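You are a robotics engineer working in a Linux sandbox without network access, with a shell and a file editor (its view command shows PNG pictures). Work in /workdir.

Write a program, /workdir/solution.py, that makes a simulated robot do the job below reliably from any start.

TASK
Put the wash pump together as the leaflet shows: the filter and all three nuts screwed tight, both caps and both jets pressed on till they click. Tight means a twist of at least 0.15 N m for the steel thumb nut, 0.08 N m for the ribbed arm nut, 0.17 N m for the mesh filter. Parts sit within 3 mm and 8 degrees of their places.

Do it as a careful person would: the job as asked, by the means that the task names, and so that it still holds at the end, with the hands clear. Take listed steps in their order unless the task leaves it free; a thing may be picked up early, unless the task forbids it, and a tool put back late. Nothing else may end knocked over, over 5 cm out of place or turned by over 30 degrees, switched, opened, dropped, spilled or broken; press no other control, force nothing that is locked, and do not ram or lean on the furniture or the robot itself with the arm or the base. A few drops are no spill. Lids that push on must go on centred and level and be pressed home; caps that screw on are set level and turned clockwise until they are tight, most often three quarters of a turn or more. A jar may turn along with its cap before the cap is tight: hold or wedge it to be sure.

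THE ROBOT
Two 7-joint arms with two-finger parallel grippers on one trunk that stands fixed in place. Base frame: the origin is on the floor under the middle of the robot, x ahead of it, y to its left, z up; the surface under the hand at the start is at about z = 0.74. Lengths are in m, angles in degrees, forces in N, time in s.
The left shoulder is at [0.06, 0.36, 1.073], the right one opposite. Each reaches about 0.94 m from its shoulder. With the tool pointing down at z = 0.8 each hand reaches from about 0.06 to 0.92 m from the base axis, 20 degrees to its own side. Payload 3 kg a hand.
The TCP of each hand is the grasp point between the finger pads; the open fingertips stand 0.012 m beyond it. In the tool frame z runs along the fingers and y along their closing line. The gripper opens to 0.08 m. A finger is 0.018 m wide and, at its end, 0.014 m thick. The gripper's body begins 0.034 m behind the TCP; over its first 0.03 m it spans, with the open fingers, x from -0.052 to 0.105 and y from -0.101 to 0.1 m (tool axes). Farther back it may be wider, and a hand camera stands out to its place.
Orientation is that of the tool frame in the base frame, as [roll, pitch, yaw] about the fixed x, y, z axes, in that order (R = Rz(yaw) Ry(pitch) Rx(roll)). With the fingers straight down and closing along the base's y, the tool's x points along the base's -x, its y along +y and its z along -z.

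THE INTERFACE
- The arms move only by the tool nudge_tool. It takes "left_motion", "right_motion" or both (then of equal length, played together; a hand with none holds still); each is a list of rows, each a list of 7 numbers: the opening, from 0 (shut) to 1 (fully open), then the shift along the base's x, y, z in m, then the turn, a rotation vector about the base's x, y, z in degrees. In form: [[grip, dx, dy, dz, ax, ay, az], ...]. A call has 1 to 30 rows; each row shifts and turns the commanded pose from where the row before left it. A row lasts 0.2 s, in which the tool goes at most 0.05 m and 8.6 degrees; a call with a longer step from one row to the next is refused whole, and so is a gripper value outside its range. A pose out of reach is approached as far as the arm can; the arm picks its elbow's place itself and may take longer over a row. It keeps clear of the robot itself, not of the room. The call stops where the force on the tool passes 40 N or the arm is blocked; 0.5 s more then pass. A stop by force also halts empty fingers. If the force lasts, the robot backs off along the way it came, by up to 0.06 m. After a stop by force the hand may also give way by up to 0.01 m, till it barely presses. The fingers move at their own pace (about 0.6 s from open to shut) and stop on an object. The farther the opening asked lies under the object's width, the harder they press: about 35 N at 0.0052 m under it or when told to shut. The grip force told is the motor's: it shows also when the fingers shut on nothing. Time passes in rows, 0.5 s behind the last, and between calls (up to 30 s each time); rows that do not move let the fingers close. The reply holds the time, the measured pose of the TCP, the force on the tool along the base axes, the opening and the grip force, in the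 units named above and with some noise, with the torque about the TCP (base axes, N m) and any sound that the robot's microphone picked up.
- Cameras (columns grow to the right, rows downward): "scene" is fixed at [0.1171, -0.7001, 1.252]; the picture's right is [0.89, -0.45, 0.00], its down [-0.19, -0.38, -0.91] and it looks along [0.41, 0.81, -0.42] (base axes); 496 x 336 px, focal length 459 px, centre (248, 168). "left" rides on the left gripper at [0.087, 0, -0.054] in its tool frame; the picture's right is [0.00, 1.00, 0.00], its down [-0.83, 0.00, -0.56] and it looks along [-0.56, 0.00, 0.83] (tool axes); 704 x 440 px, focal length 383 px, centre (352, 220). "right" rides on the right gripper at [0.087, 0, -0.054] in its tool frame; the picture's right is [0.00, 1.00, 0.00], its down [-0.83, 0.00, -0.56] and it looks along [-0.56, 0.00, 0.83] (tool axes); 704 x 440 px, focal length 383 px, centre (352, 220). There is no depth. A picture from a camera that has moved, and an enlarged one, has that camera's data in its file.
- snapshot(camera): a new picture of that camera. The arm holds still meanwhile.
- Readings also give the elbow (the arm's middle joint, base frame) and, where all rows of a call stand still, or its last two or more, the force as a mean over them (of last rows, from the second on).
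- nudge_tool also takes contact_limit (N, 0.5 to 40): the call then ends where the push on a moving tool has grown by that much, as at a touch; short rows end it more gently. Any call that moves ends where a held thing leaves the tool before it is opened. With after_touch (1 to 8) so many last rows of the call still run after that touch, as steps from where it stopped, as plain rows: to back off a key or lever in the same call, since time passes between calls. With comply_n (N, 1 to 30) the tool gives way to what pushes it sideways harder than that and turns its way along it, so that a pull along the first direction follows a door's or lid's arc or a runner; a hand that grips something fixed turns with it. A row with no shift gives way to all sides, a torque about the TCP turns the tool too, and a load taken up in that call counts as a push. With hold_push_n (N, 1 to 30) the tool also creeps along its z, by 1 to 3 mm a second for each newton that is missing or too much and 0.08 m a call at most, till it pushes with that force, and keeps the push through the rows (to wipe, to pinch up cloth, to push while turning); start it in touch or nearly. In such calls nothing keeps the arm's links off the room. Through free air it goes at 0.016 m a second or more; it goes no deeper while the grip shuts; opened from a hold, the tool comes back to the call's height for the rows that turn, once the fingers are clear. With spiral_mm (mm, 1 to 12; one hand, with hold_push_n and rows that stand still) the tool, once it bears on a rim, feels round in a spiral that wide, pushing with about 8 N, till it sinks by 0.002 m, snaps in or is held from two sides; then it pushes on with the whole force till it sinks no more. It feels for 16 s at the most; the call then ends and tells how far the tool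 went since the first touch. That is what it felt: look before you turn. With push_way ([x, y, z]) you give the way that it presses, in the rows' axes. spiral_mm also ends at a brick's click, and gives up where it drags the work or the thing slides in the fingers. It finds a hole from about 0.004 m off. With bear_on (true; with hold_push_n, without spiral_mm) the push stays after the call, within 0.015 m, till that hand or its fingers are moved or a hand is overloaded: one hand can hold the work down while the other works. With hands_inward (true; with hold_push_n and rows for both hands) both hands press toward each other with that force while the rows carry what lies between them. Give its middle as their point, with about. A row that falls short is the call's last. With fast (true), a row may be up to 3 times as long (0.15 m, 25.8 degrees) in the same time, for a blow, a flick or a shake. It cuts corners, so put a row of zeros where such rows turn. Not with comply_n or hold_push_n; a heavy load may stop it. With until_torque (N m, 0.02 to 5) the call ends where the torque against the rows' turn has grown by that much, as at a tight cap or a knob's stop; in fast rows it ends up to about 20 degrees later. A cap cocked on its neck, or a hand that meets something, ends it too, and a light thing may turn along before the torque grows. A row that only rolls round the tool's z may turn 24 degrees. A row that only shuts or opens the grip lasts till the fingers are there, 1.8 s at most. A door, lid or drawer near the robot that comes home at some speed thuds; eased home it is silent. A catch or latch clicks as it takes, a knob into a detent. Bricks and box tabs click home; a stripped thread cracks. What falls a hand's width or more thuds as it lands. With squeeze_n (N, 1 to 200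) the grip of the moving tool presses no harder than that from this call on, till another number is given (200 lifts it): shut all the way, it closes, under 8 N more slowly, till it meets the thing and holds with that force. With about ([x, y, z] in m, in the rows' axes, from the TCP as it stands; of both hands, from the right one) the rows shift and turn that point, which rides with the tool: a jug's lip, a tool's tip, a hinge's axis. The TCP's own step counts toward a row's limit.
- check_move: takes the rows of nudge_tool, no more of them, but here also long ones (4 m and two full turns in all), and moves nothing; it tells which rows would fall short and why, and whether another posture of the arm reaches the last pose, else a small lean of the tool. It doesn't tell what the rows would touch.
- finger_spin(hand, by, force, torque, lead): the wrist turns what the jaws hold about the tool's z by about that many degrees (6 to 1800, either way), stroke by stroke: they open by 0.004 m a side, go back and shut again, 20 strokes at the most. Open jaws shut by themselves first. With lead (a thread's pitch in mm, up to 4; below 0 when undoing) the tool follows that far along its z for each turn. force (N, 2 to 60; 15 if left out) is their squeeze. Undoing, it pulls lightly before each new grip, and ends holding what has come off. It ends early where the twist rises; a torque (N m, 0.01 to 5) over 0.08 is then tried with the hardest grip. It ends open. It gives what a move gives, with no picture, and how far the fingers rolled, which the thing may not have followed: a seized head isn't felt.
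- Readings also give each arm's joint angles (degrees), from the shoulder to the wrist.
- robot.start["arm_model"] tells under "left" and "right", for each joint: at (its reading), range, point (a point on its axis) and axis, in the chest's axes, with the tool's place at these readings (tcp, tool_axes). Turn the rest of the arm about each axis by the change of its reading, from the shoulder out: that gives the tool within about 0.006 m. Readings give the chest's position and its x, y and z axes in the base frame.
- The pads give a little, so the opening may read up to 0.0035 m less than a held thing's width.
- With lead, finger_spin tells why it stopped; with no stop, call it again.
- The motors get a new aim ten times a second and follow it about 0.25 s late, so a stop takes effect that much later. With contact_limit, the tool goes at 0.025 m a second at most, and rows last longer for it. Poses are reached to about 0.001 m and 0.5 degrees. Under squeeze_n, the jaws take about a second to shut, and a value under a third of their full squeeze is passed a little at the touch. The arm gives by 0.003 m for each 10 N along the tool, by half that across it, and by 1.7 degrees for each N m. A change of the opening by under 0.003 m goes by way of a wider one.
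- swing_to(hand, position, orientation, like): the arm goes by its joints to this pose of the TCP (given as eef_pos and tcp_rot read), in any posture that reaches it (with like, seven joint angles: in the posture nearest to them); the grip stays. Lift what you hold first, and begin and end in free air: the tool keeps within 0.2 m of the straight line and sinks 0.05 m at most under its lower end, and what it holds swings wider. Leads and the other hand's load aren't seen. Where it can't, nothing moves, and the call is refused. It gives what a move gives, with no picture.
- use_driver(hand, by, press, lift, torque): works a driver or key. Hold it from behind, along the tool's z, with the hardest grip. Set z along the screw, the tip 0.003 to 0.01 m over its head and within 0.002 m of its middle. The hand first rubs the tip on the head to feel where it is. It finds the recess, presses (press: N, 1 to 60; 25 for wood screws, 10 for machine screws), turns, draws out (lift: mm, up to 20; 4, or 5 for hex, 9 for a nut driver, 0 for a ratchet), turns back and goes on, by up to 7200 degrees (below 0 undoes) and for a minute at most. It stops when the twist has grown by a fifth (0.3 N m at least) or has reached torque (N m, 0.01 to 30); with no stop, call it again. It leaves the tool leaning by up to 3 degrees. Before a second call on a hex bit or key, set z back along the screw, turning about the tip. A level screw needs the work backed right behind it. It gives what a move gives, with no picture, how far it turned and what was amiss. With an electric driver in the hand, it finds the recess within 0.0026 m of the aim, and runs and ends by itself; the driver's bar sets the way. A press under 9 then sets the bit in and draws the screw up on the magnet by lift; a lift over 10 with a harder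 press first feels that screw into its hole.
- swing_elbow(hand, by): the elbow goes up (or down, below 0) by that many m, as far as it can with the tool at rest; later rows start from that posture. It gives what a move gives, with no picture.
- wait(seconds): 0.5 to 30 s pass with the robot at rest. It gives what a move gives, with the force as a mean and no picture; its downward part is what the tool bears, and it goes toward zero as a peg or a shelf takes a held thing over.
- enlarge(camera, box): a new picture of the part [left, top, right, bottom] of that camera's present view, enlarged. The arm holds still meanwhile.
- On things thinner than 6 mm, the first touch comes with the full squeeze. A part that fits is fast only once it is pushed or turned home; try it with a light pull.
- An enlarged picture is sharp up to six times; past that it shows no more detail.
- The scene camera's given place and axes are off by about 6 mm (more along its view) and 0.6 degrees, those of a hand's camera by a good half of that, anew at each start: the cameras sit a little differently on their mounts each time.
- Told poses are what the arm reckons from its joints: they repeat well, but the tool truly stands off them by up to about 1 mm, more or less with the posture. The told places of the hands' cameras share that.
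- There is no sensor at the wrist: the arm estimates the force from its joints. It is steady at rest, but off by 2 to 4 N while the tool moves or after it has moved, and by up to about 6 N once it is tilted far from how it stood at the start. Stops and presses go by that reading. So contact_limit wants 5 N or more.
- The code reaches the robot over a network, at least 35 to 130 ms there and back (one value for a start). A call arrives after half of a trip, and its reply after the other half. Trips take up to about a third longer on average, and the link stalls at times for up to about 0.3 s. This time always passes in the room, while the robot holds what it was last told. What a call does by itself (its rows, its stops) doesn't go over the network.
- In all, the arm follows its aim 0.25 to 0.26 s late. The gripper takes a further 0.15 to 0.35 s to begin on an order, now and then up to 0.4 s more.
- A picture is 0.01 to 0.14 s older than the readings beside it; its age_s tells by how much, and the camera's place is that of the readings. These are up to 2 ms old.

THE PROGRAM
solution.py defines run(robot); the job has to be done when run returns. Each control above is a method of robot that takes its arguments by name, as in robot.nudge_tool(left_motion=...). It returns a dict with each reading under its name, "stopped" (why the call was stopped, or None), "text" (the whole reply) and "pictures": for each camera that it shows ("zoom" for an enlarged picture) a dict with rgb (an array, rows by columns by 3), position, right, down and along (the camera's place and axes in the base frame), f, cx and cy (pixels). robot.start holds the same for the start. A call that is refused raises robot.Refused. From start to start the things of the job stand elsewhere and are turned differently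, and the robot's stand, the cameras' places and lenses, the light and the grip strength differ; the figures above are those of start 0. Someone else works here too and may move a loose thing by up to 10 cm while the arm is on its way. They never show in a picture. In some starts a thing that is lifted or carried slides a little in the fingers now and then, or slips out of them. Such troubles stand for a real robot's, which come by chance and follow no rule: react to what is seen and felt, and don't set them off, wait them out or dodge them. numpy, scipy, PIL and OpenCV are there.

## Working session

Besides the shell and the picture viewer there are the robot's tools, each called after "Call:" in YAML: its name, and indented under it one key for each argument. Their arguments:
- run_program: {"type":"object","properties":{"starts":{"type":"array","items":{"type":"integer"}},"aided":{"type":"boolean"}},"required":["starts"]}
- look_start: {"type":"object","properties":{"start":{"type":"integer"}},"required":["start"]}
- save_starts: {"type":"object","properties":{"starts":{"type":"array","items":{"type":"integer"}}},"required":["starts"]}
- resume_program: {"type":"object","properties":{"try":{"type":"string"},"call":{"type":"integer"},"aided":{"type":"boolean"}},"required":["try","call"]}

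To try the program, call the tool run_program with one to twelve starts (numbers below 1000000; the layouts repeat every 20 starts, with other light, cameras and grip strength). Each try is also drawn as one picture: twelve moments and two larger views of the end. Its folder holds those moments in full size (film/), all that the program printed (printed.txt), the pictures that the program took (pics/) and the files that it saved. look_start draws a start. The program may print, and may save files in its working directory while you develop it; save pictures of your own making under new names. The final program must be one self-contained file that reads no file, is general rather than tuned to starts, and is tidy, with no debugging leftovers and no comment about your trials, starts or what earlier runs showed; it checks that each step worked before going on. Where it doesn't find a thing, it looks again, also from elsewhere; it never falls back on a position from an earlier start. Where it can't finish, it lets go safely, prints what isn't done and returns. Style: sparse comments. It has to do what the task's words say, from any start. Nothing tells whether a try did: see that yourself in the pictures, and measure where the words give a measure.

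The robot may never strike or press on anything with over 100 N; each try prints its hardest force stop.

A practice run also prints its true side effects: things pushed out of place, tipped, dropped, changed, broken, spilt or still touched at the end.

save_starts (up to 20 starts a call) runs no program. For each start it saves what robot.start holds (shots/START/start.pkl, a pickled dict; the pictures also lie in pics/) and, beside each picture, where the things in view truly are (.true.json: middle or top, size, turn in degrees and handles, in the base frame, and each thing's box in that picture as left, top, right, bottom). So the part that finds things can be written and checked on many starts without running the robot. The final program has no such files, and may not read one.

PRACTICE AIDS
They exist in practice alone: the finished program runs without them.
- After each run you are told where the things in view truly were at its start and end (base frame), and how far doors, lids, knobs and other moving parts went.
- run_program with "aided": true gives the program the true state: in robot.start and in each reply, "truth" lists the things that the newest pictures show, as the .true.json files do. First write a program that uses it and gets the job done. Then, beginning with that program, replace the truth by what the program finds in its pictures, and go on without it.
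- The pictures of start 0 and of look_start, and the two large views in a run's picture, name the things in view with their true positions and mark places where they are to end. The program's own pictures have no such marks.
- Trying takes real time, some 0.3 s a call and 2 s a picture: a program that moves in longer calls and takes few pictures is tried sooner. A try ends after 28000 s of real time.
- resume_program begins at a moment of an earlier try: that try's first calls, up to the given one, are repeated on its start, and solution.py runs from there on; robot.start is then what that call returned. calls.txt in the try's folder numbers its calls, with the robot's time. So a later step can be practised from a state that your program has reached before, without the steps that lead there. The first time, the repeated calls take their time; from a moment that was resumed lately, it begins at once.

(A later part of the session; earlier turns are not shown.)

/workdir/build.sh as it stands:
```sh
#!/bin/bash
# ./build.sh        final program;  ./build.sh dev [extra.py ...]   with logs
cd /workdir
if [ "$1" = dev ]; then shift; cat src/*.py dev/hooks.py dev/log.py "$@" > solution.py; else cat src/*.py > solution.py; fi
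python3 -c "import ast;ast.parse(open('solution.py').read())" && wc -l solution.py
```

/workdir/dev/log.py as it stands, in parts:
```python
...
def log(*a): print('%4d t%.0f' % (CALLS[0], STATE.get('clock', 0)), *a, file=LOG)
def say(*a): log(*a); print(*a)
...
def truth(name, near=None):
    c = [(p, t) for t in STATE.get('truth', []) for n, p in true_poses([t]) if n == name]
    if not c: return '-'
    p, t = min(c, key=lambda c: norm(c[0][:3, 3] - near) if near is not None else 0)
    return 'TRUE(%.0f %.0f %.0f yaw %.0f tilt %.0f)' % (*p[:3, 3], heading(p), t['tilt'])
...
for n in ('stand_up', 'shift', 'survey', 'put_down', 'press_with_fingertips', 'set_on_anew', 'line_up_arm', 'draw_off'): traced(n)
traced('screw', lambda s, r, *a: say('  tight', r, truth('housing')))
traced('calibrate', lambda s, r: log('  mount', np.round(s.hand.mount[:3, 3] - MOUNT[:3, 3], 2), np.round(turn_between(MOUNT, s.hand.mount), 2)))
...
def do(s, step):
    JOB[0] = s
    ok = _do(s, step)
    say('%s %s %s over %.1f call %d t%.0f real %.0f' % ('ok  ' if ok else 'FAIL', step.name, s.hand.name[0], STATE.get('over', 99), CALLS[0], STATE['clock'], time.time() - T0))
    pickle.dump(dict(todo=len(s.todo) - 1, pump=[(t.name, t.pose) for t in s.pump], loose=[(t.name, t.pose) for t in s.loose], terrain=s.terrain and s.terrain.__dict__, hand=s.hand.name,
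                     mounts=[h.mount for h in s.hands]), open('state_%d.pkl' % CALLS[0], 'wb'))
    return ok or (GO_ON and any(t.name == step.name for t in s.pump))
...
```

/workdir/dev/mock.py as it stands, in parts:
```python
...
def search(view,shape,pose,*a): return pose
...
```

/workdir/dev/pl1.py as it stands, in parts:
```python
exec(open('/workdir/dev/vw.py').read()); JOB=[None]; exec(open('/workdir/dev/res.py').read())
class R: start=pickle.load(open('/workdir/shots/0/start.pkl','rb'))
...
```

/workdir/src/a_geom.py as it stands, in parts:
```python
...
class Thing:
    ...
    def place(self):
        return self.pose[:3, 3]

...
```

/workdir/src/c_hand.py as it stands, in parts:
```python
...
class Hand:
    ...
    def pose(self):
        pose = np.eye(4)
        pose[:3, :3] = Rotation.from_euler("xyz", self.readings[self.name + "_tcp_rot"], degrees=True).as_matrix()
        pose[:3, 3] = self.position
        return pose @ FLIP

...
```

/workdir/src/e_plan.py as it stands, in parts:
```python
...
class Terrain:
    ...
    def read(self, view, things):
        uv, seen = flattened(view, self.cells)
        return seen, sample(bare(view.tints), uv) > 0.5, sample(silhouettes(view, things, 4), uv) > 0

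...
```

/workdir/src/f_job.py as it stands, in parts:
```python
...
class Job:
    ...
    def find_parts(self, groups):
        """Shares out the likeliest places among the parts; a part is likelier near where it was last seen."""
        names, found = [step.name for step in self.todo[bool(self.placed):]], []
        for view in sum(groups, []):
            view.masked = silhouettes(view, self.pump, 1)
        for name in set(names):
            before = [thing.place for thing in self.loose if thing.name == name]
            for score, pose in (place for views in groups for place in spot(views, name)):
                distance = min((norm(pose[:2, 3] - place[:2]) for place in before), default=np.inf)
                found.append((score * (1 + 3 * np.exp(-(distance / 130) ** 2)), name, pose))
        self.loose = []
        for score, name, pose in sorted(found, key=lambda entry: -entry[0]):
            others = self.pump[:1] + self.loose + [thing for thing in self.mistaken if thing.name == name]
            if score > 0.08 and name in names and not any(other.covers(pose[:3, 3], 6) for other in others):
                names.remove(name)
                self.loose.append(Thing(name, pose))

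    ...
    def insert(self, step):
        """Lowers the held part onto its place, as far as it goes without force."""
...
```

```bash
cd /workdir && export OPENBLAS_NUM_THREADS=1 && python3 - <<'E'
import sys; sys.path.insert(0,'/workdir/dev'); from sub import *
sub('f','''        """Shares out the likeliest places among the parts; a part is likelier near where it was last seen."""''',
'''        """Shares out the likeliest places among the parts. A part is likelier near where it was last seen,
        and less likely far to the side of the housing, where other kits lie."""''')
sub('f','''                found.append((score * (1 + 3 * np.exp(-(distance / 130) ** 2)), name, pose))''',
'''                aside = pose[1, 3] - self.pump[0].place[1]
                found.append((score * (1 / (1 + (aside / 400) ** 8) + 3 * np.exp(-(distance / 130) ** 2)), name, pose))''')
s=open('dev/log.py').read()
s=s.replace("say('  tight', r, truth('housing'))","(log if r else say)('  tight', r, truth('housing'))").replace("    say('%s %s %s over","    (log if ok else say)('%s %s %s over")
open('dev/log.py','w').write(s)
E
./build.sh dev && python3 dev/mock.py 22 | tail -3; python3 dev/mock.py 37 | tail -3; grep -c put_down /tmp/mock/log.txt
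```

```text
1728 solution.py
The pump is put together.
3.14072585105896
The pump is put together.
3.31699538230896
1
```

Call:
run_program:
  starts: [155,157,158,159,143,145,146,148]
  aided: true

```text
start 155: the program ran to its end; ended at 872 s after 568 calls; force stops 0; side effects: none; picture: runs/036_start155/film.png
truly, at the start (base frame, m): pump housing middle [0.551, -0.075, 0.764], turned -77.0 degrees; shaft seal middle [0.648, 0.228, 0.744], turned -23.0 degrees; pump impeller middle [0.349, 0.045, 0.75], turned 21.0 degrees; pump cover middle [0.433, 0.206, 0.778], turned -171.0 degrees; thrust ring middle [0.323, 0.121, 0.745], turned -3.0 degrees; spare spray arm middle [0.425, -0.05, 0.749], turned -90.0 degrees; drain valve middle [0.523, 0.138, 0.757], turned -36.0 degrees; coarse strainer middle [0.717, -0.281, 0.759], turned 26.0 degrees; impeller cap middle [0.51, 0.076, 0.745], turned 163.0 degrees; steel thumb nut middle [0.363, -0.249, 0.749], turned -133.0 degrees; steel thumb nut middle [0.36, -0.046, 0.749], turned 116.0 degrees; ribbed arm nut middle [0.479, -0.241, 0.748], turned -80.0 degrees; spray jet middle [0.524, -0.318, 0.746], turned -106.0 degrees; spray jet middle [0.352, -0.147, 0.746], turned 127.0 degrees; valve cap middle [0.691, -0.101, 0.752], turned -69.0 degrees; mesh filter middle [0.596, -0.273, 0.763], turned 176.0 degrees
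truly, at the end (base frame, m): pump housing middle [0.55, -0.072, 0.764], turned -78.0 degrees; pump cover middle [0.533, -0.04, 0.808], turned 102.0 degrees; thrust ring middle [0.533, -0.04, 0.815], turned 2.0 degrees; spare spray arm middle [0.533, -0.04, 0.828], turned -76.0 degrees; coarse strainer middle [0.529, -0.132, 0.795], turned 44.0 degrees; steel thumb nut middle [0.58, -0.03, 0.783], turned -176.0 degrees; steel thumb nut middle [0.486, -0.05, 0.783], turned 62.0 degrees; ribbed arm nut middle [0.533, -0.04, 0.844], turned -164.0 degrees; spray jet middle [0.552, -0.119, 0.837], turned 85.0 degrees; spray jet middle [0.514, 0.04, 0.837], turned 153.0 degrees; valve cap middle [0.594, -0.126, 0.782], turned -38.0 degrees; mesh filter middle [0.528, -0.133, 0.773], turned 83.0 degrees; swing spout middle [0.41, 0.554, 0.783], turned 0.0 degrees; wooden spout rest middle [0.41, 0.554, 0.76], turned 0.0 degrees; ribbed spout cap middle [0.49, 0.48, 0.751], turned -90.0 degrees; nylon ring middle [0.49, 0.555, 0.744], turned -90.0 degrees
The pump is put together.

start 157: the program ran to its end; ended at 937 s after 594 calls; force stops 0; side effects: none; picture: runs/036_start157/film.png
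truly, at the start (base frame, m): pump housing middle [0.487, 0.028, 0.764], turned -88.0 degrees; shaft seal middle [0.507, 0.296, 0.744], turned -175.0 degrees; pump impeller middle [0.355, 0.19, 0.75], turned 165.0 degrees; pump cover middle [0.601, 0.245, 0.778], turned -64.0 degrees; thrust ring middle [0.602, 0.113, 0.745], turned 151.0 degrees; spare spray arm middle [0.371, 0.011, 0.749], turned -91.0 degrees; drain valve middle [0.686, 0.14, 0.757], turned 179.0 degrees; coarse strainer middle [0.623, -0.105, 0.759], turned 96.0 degrees; impeller cap middle [0.285, 0.103, 0.745], turned 103.0 degrees; steel thumb nut middle [0.263, -0.209, 0.749], turned -32.0 degrees; steel thumb nut middle [0.584, -0.204, 0.749], turned 106.0 degrees; ribbed arm nut middle [0.747, -0.126, 0.748], turned 28.0 degrees; spray jet middle [0.322, -0.142, 0.746], turned -54.0 degrees; spray jet middle [0.48, -0.223, 0.746], turned -57.0 degrees; valve cap middle [0.613, -0.001, 0.752], turned 57.0 degrees; mesh filter middle [0.502, -0.136, 0.763], turned 113.0 degrees
truly, at the end (base frame, m): pump housing middle [0.484, 0.028, 0.764], turned -88.0 degrees; pump cover middle [0.474, 0.063, 0.808], turned -88.0 degrees; thrust ring middle [0.474, 0.063, 0.815], turned 165.0 degrees; spare spray arm middle [0.473, 0.063, 0.828], turned -88.0 degrees; coarse strainer middle [0.453, -0.028, 0.795], turned 112.0 degrees; steel thumb nut middle [0.521, 0.065, 0.783], turned 72.0 degrees; steel thumb nut middle [0.425, 0.061, 0.783], turned 12.0 degrees; ribbed arm nut middle [0.474, 0.063, 0.844], turned -6.0 degrees; spray jet middle [0.471, 0.145, 0.837], turned -34.0 degrees; spray jet middle [0.476, -0.019, 0.837], turned -56.0 degrees; valve cap middle [0.519, -0.032, 0.782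], turned 35.0 degrees; mesh filter middle [0.453, -0.028, 0.773], turned 0.0 degrees; red cartridge middle [0.42, 0.41, 0.763], turned -90.0 degrees; soap pump middle [0.62, -0.445, 0.808], turned -90.0 degrees; acrylic knob middle [0.505, 0.44, 0.751], turned -90.0 degrees; pump collar middle [0.545, -0.5, 0.748], turned -90.0 degrees
The pump is put together.

start 158: the program ran to its end; ended at 871 s after 580 calls; force stops 0; side effects: none; picture: runs/036_start158/film.png
truly, at the start (base frame, m): pump housing middle [0.577, -0.016, 0.764], turned -87.0 degrees; shaft seal middle [0.369, -0.093, 0.744], turned 61.0 degrees; pump impeller middle [0.386, 0.154, 0.75], turned -66.0 degrees; pump cover middle [0.617, 0.24, 0.778], turned 123.0 degrees; thrust ring middle [0.382, 0.041, 0.745], turned -36.0 degrees; spare spray arm middle [0.447, -0.005, 0.749], turned -84.0 degrees; drain valve middle [0.71, -0.163, 0.757], turned 169.0 degrees; coarse strainer middle [0.656, -0.164, 0.759], turned -103.0 degrees; impeller cap middle [0.61, 0.119, 0.745], turned -41.0 degrees; steel thumb nut middle [0.306, -0.021, 0.749], turned 96.0 degrees; steel thumb nut middle [0.44, -0.241, 0.749], turned -14.0 degrees; ribbed arm nut middle [0.491, -0.186, 0.748], turned -137.0 degrees; spray jet middle [0.36, -0.047, 0.746], turned 130.0 degrees; spray jet middle [0.344, -0.24, 0.746], turned -27.0 degrees; valve cap middle [0.677, -0.257, 0.752], turned 43.0 degrees; mesh filter middle [0.702, -0.082, 0.763], turned 94.0 degrees
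truly, at the end (base frame, m): pump housing middle [0.576, -0.015, 0.764], turned -87.0 degrees; pump cover middle [0.564, 0.019, 0.808], turned 93.0 degrees; spare spray arm middle [0.564, 0.02, 0.828], turned -88.0 degrees; coarse strainer middle [0.545, -0.071, 0.795], turned -90.0 degrees; steel thumb nut middle [0.612, 0.022, 0.783], turned -151.0 degrees; steel thumb nut middle [0.516, 0.016, 0.783], turned -81.0 degrees; ribbed arm nut middle [0.564, 0.019, 0.844], turned 153.0 degrees; spray jet middle [0.561, 0.101, 0.837], turned 137.0 degrees; spray jet middle [0.567, -0.062, 0.837], turned -4.0 degrees; valve cap middle [0.611, -0.075, 0.782], turned 165.0 degrees; mesh filter middle [0.545, -0.072, 0.773], turned 26.0 degrees; red cartridge middle [0.47, 0.36, 0.763], turned -90.0 degrees; acrylic knob middle [0.555, 0.39, 0.751], turned -90.0 degrees; soap pump middle [0.67, -0.495, 0.808], turned -90.0 degrees; pump collar middle [0.595, -0.55, 0.748], turned -90.0 degrees; chrome bell middle [0.64, 0.405, 0.757], turned -90.0 degrees
The pump is put together.

start 159: the program ran to its end; ended at 1259 s after 761 calls; force stops 0; side effects: none; picture: runs/036_start159/film.png
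truly, at the start (base frame, m): pump housing middle [0.499, -0.006, 0.764], turned -83.0 degrees; shaft seal middle [0.332, 0.277, 0.744], turned -36.0 degrees; pump impeller middle [0.29, 0.032, 0.75], turned 91.0 degrees; pump cover middle [0.361, 0.187, 0.778], turned -63.0 degrees; thrust ring middle [0.492, 0.179, 0.745], turned -180.0 degrees; spare spray arm middle [0.375, 0.0, 0.749], turned -90.0 degrees; drain valve middle [0.631, 0.146, 0.757], turned -96.0 degrees; coarse strainer middle [0.666, -0.204, 0.759], turned -84.0 degrees; impeller cap middle [0.308, -0.028, 0.745], turned -85.0 degrees; steel thumb nut middle [0.663, -0.131, 0.749], turned 1.0 degrees; steel thumb nut middle [0.419, -0.236, 0.749], turned -5.0 degrees; ribbed arm nut middle [0.338, -0.155, 0.748], turned 31.0 degrees; spray jet middle [0.357, -0.213, 0.746], turned -43.0 degrees; spray jet middle [0.388, -0.166, 0.746], turned 144.0 degrees; valve cap middle [0.644, -0.01, 0.752], turned -130.0 degrees; mesh filter middle [0.298, -0.083, 0.763], turned 8.0 degrees
truly, at the end (base frame, m): pump housing middle [0.497, -0.007, 0.764], turned -84.0 degrees; pump cover middle [0.485, 0.028, 0.808], turned -84.0 degrees; thrust ring middle [0.485, 0.028, 0.815], turned 165.0 degrees; spare spray arm middle [0.485, 0.028, 0.828], turned -84.0 degrees; coarse strainer middle [0.469, -0.065, 0.795], turned -62.0 degrees; steel thumb nut middle [0.436, 0.022, 0.783], turned 144.0 degrees; steel thumb nut middle [0.532, 0.032, 0.783], turned 118.0 degrees; ribbed arm nut middle [0.485, 0.028, 0.844], turned -99.0 degrees; spray jet middle [0.493, -0.054, 0.837], turned -14.0 degrees; spray jet middle [0.476, 0.109, 0.837], turned 156.0 degrees; valve cap middle [0.535, -0.065,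 0.782], turned -166.0 degrees; mesh filter middle [0.469, -0.065, 0.773], turned -122.0 degrees; knurled bonnet nut middle [0.425, 0.425, 0.747], turned -90.0 degrees; soap pump middle [0.62, -0.495, 0.808], turned -90.0 degrees; red cartridge middle [0.42, 0.36, 0.763], turned -90.0 degrees; blue button middle [0.355, 0.36, 0.747], turned -90.0 degrees
thumb nut: it left the fingers
thumb nut: the thumb nut is not where it was
filter: it left the fingers
filter: it left the fingers
The pump is put together.

start 143: the program ran to its end; ended at 1024 s after 647 calls; force stops 0; side effects: none; picture: runs/036_start143/film.png
truly, at the start (base frame, m): pump housing middle [0.525, 0.0, 0.764], turned -90.0 degrees; shaft seal middle [0.509, 0.313, 0.744], turned -74.0 degrees; pump impeller middle [0.328, -0.19, 0.75], turned -1.0 degrees; pump cover middle [0.451, 0.155, 0.778], turned 85.0 degrees; thrust ring middle [0.341, 0.137, 0.745], turned -110.0 degrees; spare spray arm middle [0.378, 0.0, 0.749], turned -89.0 degrees; drain valve middle [0.435, -0.13, 0.757], turned 158.0 degrees; coarse strainer middle [0.603, -0.152, 0.759], turned 153.0 degrees; impeller cap middle [0.443, 0.266, 0.745], turned 20.0 degrees; steel thumb nut middle [0.27, -0.095, 0.749], turned -176.0 degrees; steel thumb nut middle [0.392, -0.24, 0.749], turned -29.0 degrees; ribbed arm nut middle [0.338, 0.193, 0.748], turned 92.0 degrees; spray jet middle [0.264, -0.149, 0.746], turned -28.0 degrees; spray jet middle [0.314, 0.054, 0.746], turned 10.0 degrees; valve cap middle [0.617, 0.261, 0.752], turned 4.0 degrees; mesh filter middle [0.494, -0.219, 0.763], turned 8.0 degrees
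truly, at the end (base frame, m): pump housing middle [0.525, 0.001, 0.764], turned -91.0 degrees; pump cover middle [0.517, 0.037, 0.808], turned 89.0 degrees; thrust ring middle [0.517, 0.037, 0.815], turned -118.0 degrees; spare spray arm middle [0.517, 0.037, 0.828], turned -93.0 degrees; coarse strainer middle [0.49, -0.053, 0.795], turned 167.0 degrees; steel thumb nut middle [0.564, 0.035, 0.783], turned 93.0 degrees; steel thumb nut middle [0.468, 0.038, 0.783], turned -101.0 degrees; ribbed arm nut middle [0.517, 0.037, 0.844], turned 0.0 degrees; spray jet middle [0.513, -0.045, 0.837], turned -34.0 degrees; spray jet middle [0.521, 0.119, 0.837], turned 10.0 degrees; valve cap middle [0.556, -0.061, 0.782], turned -73.0 degrees; mesh filter middle [0.49, -0.053, 0.773], turned -105.0 degrees; swing spout middle [0.36, 0.604, 0.783], turned 0.0 degrees; ribbed spout cap middle [0.44, 0.53, 0.751], turned -90.0 degrees; knurled bonnet nut middle [0.425, 0.425, 0.747], turned -90.0 degrees; rubber seat middle [0.35, 0.425, 0.745], turned -90.0 degrees
valve cap: the valve cap is not where it was
  tight False TRUE(516 1 740 yaw -91 tilt 0)
The pump is put together.

start 145: the program ran to its end; ended at 898 s after 591 calls; force stops 0; side effects: none; picture: runs/036_start145/film.png
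truly, at the start (base frame, m): pump housing middle [0.579, -0.022, 0.764], turned -92.0 degrees; shaft seal middle [0.439, 0.053, 0.744], turned 175.0 degrees; pump impeller middle [0.338, 0.034, 0.75], turned -166.0 degrees; pump cover middle [0.667, 0.237, 0.778], turned 20.0 degrees; thrust ring middle [0.489, 0.236, 0.745], turned -87.0 degrees; spare spray arm middle [0.386, -0.083, 0.749], turned -32.0 degrees; drain valve middle [0.565, 0.106, 0.757], turned 101.0 degrees; coarse strainer middle [0.582, -0.276, 0.759], turned -113.0 degrees; impeller cap middle [0.684, -0.101, 0.745], turned 90.0 degrees; steel thumb nut middle [0.429, -0.311, 0.749], turned 92.0 degrees; steel thumb nut middle [0.65, -0.306, 0.749], turned -58.0 degrees; ribbed arm nut middle [0.41, 0.103, 0.748], turned -159.0 degrees; spray jet middle [0.602, -0.167, 0.746], turned -167.0 degrees; spray jet middle [0.534, -0.147, 0.746], turned -131.0 degrees; valve cap middle [0.664, -0.159, 0.752], turned -175.0 degrees; mesh filter middle [0.361, -0.267, 0.763], turned -92.0 degrees
truly, at the end (base frame, m): pump housing middle [0.578, -0.018, 0.764], turned -92.0 degrees; pump cover middle [0.57, 0.017, 0.808], turned -92.0 degrees; thrust ring middle [0.57, 0.017, 0.815], turned -120.0 degrees; spare spray arm middle [0.57, 0.017, 0.828], turned -92.0 degrees; coarse strainer middle [0.542, -0.072, 0.795], turned -91.0 degrees; steel thumb nut middle [0.618, 0.015, 0.783], turned 172.0 degrees; steel thumb nut middle [0.522, 0.019, 0.783], turned -175.0 degrees; ribbed arm nut middle [0.57, 0.017, 0.844], turned 119.0 degrees; spray jet middle [0.573, 0.099, 0.837], turned 144.0 degrees; spray jet middle [0.567, -0.065, 0.837], turned -90.0 degrees; valve cap middle [0.607,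 -0.082, 0.782], turned -146.0 degrees; mesh filter middle [0.542, -0.072, 0.773], turned 164.0 degrees; swing spout middle [0.41, 0.554, 0.783], turned 0.0 degrees; wooden spout rest middle [0.41, 0.554, 0.76], turned 0.0 degrees; ribbed spout cap middle [0.49, 0.48, 0.751], turned -90.0 degrees; knurled bonnet nut middle [0.475, 0.375, 0.747], turned -90.0 degrees
The pump is put together.

start 146: the program ran to its end; ended at 1048 s after 683 calls; force stops 0; side effects: none; picture: runs/036_start146/film.png
truly, at the start (base frame, m): pump housing middle [0.575, -0.1, 0.764], turned -90.0 degrees; shaft seal middle [0.416, -0.043, 0.744], turned -175.0 degrees; pump impeller middle [0.512, 0.062, 0.75], turned -180.0 degrees; pump cover middle [0.603, 0.071, 0.778], turned -1.0 degrees; thrust ring middle [0.445, -0.09, 0.745], turned 103.0 degrees; spare spray arm middle [0.455, -0.257, 0.749], turned -90.0 degrees; drain valve middle [0.685, 0.031, 0.757], turned 122.0 degrees; coarse strainer middle [0.544, -0.354, 0.759], turned -40.0 degrees; impeller cap middle [0.47, 0.196, 0.745], turned -151.0 degrees; steel thumb nut middle [0.349, -0.26, 0.749], turned 161.0 degrees; steel thumb nut middle [0.446, 0.06, 0.749], turned 8.0 degrees; ribbed arm nut middle [0.632, -0.24, 0.748], turned 170.0 degrees; spray jet middle [0.719, -0.304, 0.746], turned -60.0 degrees; spray jet middle [0.313, -0.072, 0.746], turned -38.0 degrees; valve cap middle [0.712, -0.059, 0.752], turned 168.0 degrees; mesh filter middle [0.56, -0.251, 0.763], turned -157.0 degrees
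truly, at the end (base frame, m): pump housing middle [0.573, -0.1, 0.764], turned -92.0 degrees; pump cover middle [0.565, -0.064, 0.808], turned -92.0 degrees; thrust ring middle [0.565, -0.064, 0.815], turned 168.0 degrees; spare spray arm middle [0.565, -0.064, 0.828], turned -91.0 degrees; coarse strainer middle [0.538, -0.154, 0.795], turned 88.0 degrees; steel thumb nut middle [0.612, -0.066, 0.783], turned 104.0 degrees; steel thumb nut middle [0.516, -0.063, 0.783], turned -88.0 degrees; ribbed arm nut middle [0.565, -0.064, 0.844], turned 84.0 degrees; spray jet middle [0.563, -0.146, 0.837], turned -22.0 degrees; spray jet middle [0.566, 0.018, 0.837], turned -27.0 degrees; valve cap middle [0.603, -0.163, 0.782], turned -167.0 degrees; mesh filter middle [0.537, -0.154, 0.773], turned 101.0 degrees; knurled bonnet nut middle [0.475, 0.325, 0.747], turned -90.0 degrees; soap pump middle [0.67, -0.595, 0.808], turned -90.0 degrees; blue button middle [0.405, 0.26, 0.747], turned -90.0 degrees; red cartridge middle [0.47, 0.26, 0.763], turned -90.0 degrees
  tight False TRUE(565 -100 740 yaw -91 tilt 0)
filter: the filter is not where it was
The pump is put together.

start 148: the program ran to its end; ended at 1116 s after 734 calls; force stops 0; side effects: none; picture: runs/036_start148/film.png
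truly, at the start (base frame, m): pump housing middle [0.633, 0.022, 0.764], turned 98.0 degrees; shaft seal middle [0.491, -0.043, 0.744], turned -89.0 degrees; pump impeller middle [0.536, 0.251, 0.75], turned 33.0 degrees; pump cover middle [0.676, 0.294, 0.778], turned 106.0 degrees; thrust ring middle [0.437, 0.106, 0.745], turned 26.0 degrees; spare spray arm middle [0.431, -0.239, 0.749], turned -96.0 degrees; drain valve middle [0.768, 0.035, 0.757], turned 78.0 degrees; coarse strainer middle [0.576, -0.163, 0.759], turned 25.0 degrees; impeller cap middle [0.438, 0.198, 0.745], turned -89.0 degrees; steel thumb nut middle [0.444, -0.063, 0.749], turned -159.0 degrees; steel thumb nut middle [0.504, -0.099, 0.749], turned -37.0 degrees; ribbed arm nut middle [0.383, -0.042, 0.748], turned -6.0 degrees; spray jet middle [0.818, -0.206, 0.746], turned -5.0 degrees; spray jet middle [0.516, -0.261, 0.746], turned 123.0 degrees; valve cap middle [0.693, 0.208, 0.752], turned 174.0 degrees; mesh filter middle [0.698, -0.151, 0.763], turned -84.0 degrees
truly, at the end (base frame, m): pump housing middle [0.634, 0.023, 0.764], turned 93.0 degrees; pump cover middle [0.646, -0.011, 0.808], turned 93.0 degrees; thrust ring middle [0.646, -0.011, 0.815], turned 21.0 degrees; spare spray arm middle [0.646, -0.011, 0.828], turned -86.0 degrees; coarse strainer middle [0.664, 0.08, 0.795], turned 42.0 degrees; steel thumb nut middle [0.598, -0.014, 0.783], turned -58.0 degrees; steel thumb nut middle [0.693, -0.009, 0.783], turned -110.0 degrees; spray jet middle [0.651, -0.093, 0.837], turned 31.0 degrees; spray jet middle [0.641, 0.071, 0.837], turned -71.0 degrees; mesh filter middle [0.665, 0.08, 0.773], turned 163.0 degrees; red cartridge middle [0.52, 0.36, 0.763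], turned -90.0 degrees; acrylic knob middle [0.605, 0.39, 0.751], turned -90.0 degrees; pump collar middle [0.645, -0.55, 0.748], turned -90.0 degrees; soap pump middle [0.72, -0.495, 0.808], turned -90.0 degrees; chrome bell middle [0.69, 0.405, 0.757], turned -90.0 degrees
  tight False TRUE(643 22 740 yaw 97 tilt 0)
filter: it left the fingers
  tight False TRUE(643 24 740 yaw 96 tilt 0)
The pump is put together.
```

```bash
cd /workdir; cat > dev/scr.py <<'E'
import re,glob,sys
for f in sorted(sum([glob.glob('/workdir/runs/%s*/log.txt'%a) for a in sys.argv[2:]],[])):
    L=open(f).read().split('\n'); out=[]
    for i,l in enumerate(L):
        m=re.search(r' screw ([a-z ]+)',l)
        if not m or not re.search(sys.argv[1],m[1]): continue
        over=float(L[i-1].split('over')[1]); fast=0; slow=[]; ang=0; g=''
        for k in L[i+1:]:
            if 'tight' in k: break
            if 'squeeze_n' in k and ' nudge 1 ' not in k: fast+=1
            if 'until_torque' in k:
                slow.append('s'+re.search(r'stopped in row (\d+)',k)[1] if 'stopped' in k else 'F'); ang=int(re.search(r'nudge (\d+)',k)[1]); g=re.search(r' ([lr]) nudge',k)[1]+re.search(r'gap \S+/(\d+)',k)[1]
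        out.append('%s %s o%.1f f%d r%d %s%s'%(m[1][:3],g,over,fast,ang,''.join(slow),'' if 'True' in k else ' NO'))
    print(f.split('/')[-2][-3:],' | '.join(out))
E
python3 dev/scr.py . 035 036; ls runs/036_start148/film | tail -3
```

```text
136 thu l34 o5.7 f24 r7 FFFs7s2 | thu r34 o5.6 f24 r7 FFFs7s2 | fil r17 o1.3 f0 r5 s5s2 | arm l20 o8.7 f9 r15 s6s12s2
137 thu l25 o5.5 f22 r7 s5FFs7Fs3s3 | thu r25 o5.4 f23 r7 FFFFFs4Fs7s6FFs7 NO | thu r25 o0.4 f0 r7 s7s7s4 | fil r15 o0.9 f0 r5 s5s2 | arm r20 o8.3 f22 r6 FFFs6s4Fs6s6s5 NO | arm r19 o-0.2 f0 r7 s4s7s3
138 thu l36 o5.6 f24 r7 Fs7FFs4s2 | thu l35 o5.9 f23 r7 FFFs4s2 | fil r16 o0.8 f0 r6 s5s3 | arm r18 o8.2 f19 r7 FFFs5s4
139 thu l25 o5.6 f23 r7 FFFFFs4s3 | thu r25 o5.9 f25 r7 FFFs4s7s4 | fil r13 o1.5 f0 r5 s5s3 | arm r21 o8.3 f8 r15 Fs15s2
140 thu r30 o5.4 f22 r7 FFFFFFs3s3 | thu r30 o5.3 f22 r7 FFFFFFs3s2 | fil r15 o0.8 f0 r5 s5s3 | arm l16 o8.4 f20 r7 FFs6s6s5s4
141 thu r22 o5.8 f25 r7 FFFs2s2 | thu r22 o5.3 f22 r7 FFs3Fs6s4Fs3Fs2Fs2s2 | fil r12 o1.6 f1 r5 s2s3 | arm r22 o8.1 f8 r15 Fs15s2
142 thu l32 o5.5 f23 r7 FFFFFs2s2 | thu r32 o5.4 f23 r7 s3FFFFs7s2 | fil r14 o0.8 f0 r5 s5s2 | arm l21 o9.0 f9 r15 s15s4
144 thu l27 o5.8 f24 r7 FFFFs2s4 | thu r27 o5.7 f23 r7 FFFs3s2 | fil r15 o1.6 f0 r10 s4s4s3 | arm l19 o8.9 f9 r15 s15s4
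143 thu r30 o5.5 f29 r5 FFFFFFs3s2 | thu l32 o5.5 f29 r5 FFFFFFs5s2 | fil r15 o1.3 f0 r5 s5s2 | arm l20 o7.1 f7 r15 FFFs3s9s12 NO | arm l20 o-0.5 f0 r15 s4s4
145 thu r20 o5.5 f23 r7 s5FFFFs7s7s2 | thu r21 o5.5 f26 r6 Fs6FFFFs6s2 | fil r13 o1.0 f0 r5 s3s2 | arm l21 o7.9 f18 r7 FFFFs4s2
146 thu r25 o5.7 f24 r7 FFFFs4s3 | thu l25 o5.6 f29 r5 FFFFFFFFFFFFFFs4 NO | thu l25 o0.5 f0 r7 s7FFs4Fs6FFFs7F | fil r15 o0.9 f0 r5 s5s2 | arm r19 o8.4 f20 r7 FFs4s3
148 thu r32 o6.3 f25 r7 FFFFFs7s4 | thu r32 o5.5 f23 r7 FFFFFFs7FFFFFF NO | thu r32 o-0.4 f0 r7 s4FFs7s6Fs4FF | fil l16 o1.2 f0 r11 s6s3 | arm r19 o8.4 f8 r15 FFFFFF NO | arm r18 o-0.1 f0 r14 FFFFs3
155 thu r22 o5.9 f24 r7 FFs7s5s2 | thu l22 o5.5 f23 r7 Fs3FFFs7s4s2 | fil r13 o1.6 f0 r5 s5s2 | arm r22 o8.7 f10 r14 s13s2
157 thu l32 o5.5 f22 r7 FFFFs6s3 | thu r31 o5.5 f29 r5 FFFFFs5s2 | fil r15 o1.1 f0 r5 s5s2 | arm r19 o8.6 f23 r6 Fs5s6s3
158 thu l22 o5.3 f21 r7 FFFFFs4s2 | thu l22 o5.7 f22 r7 Fs5FFs7s3 | fil r13 o1.0 f0 r5 s5s2 | arm r22 o8.9 f21 r7 Fs4s3
159 thu l32 o5.6 f23 r7 FFFFFs3s2 | thu r32 o5.9 f25 r7 FFFs3s2 | fil r15 o1.1 f0 r5 s5s3 | arm r19 o8.9 f9 r15 Fs4s3
09_845s.png
10_992s.png
11_1116s.png
```

View /workdir/runs/036_start148/film.png

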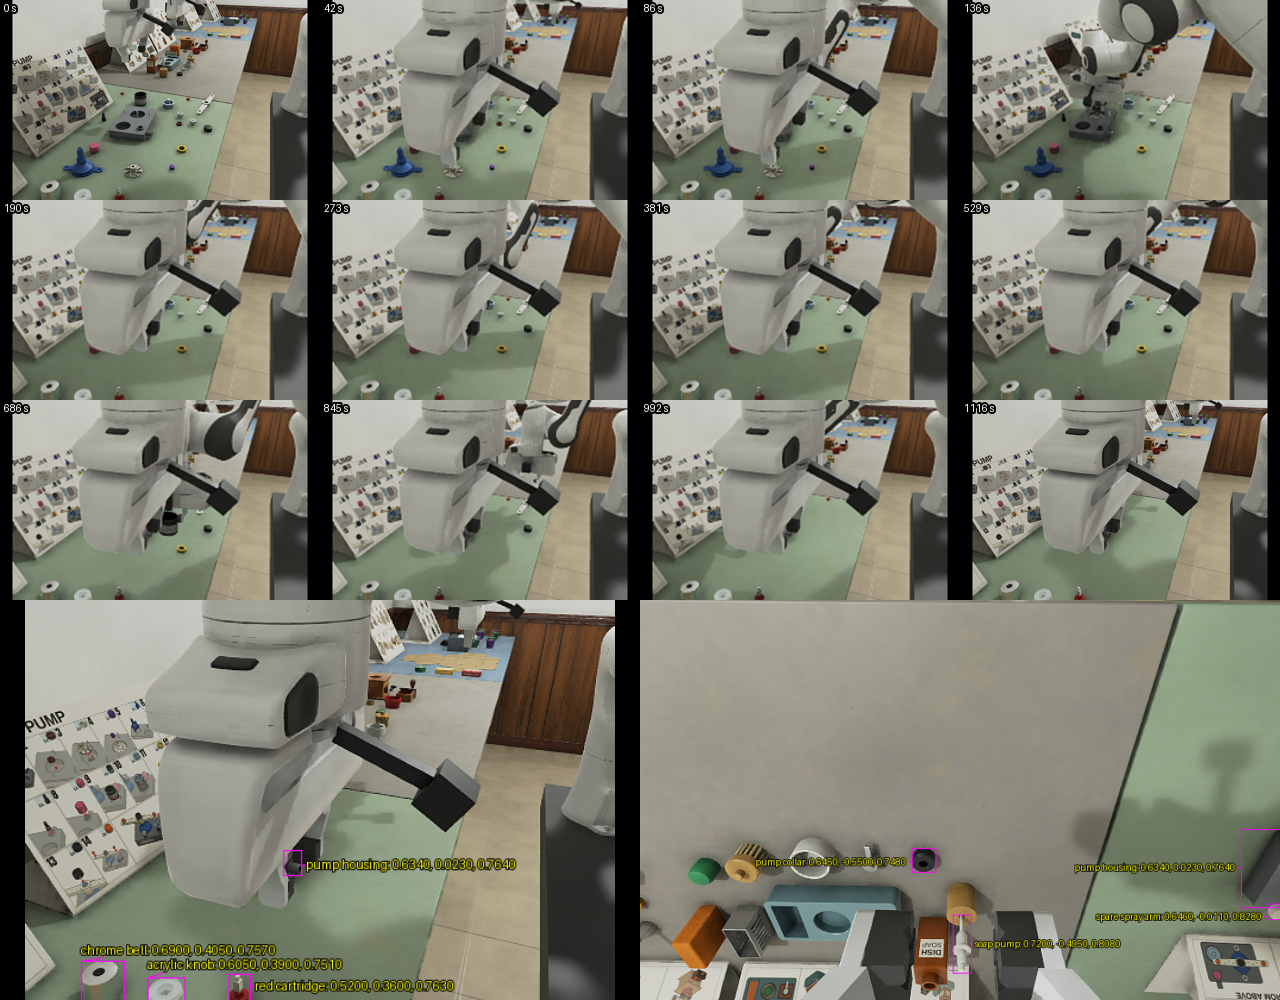

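```bash
cd /workdir && cat build.sh && wc -l src/* && ls runs | tail -12
```

```text
#!/bin/bash
# ./build.sh        final program;  ./build.sh dev [extra.py ...]   with logs
cd /workdir
if [ "$1" = dev ]; then shift; cat src/*.py dev/hooks.py dev/log.py "$@" > solution.py; else cat src/*.py > solution.py; fi
python3 -c "import ast;ast.parse(open('solution.py').read())" && wc -l solution.py
  312 src/a_geom.py
  176 src/b_view.py
  149 src/c_hand.py
  123 src/d_find.py
  108 src/e_plan.py
  732 src/f_job.py
 1600 total
035_start140
035_start141
035_start142
035_start144
036_start143
036_start145
036_start146
036_start148
036_start155
036_start157
036_start158
036_start159
```

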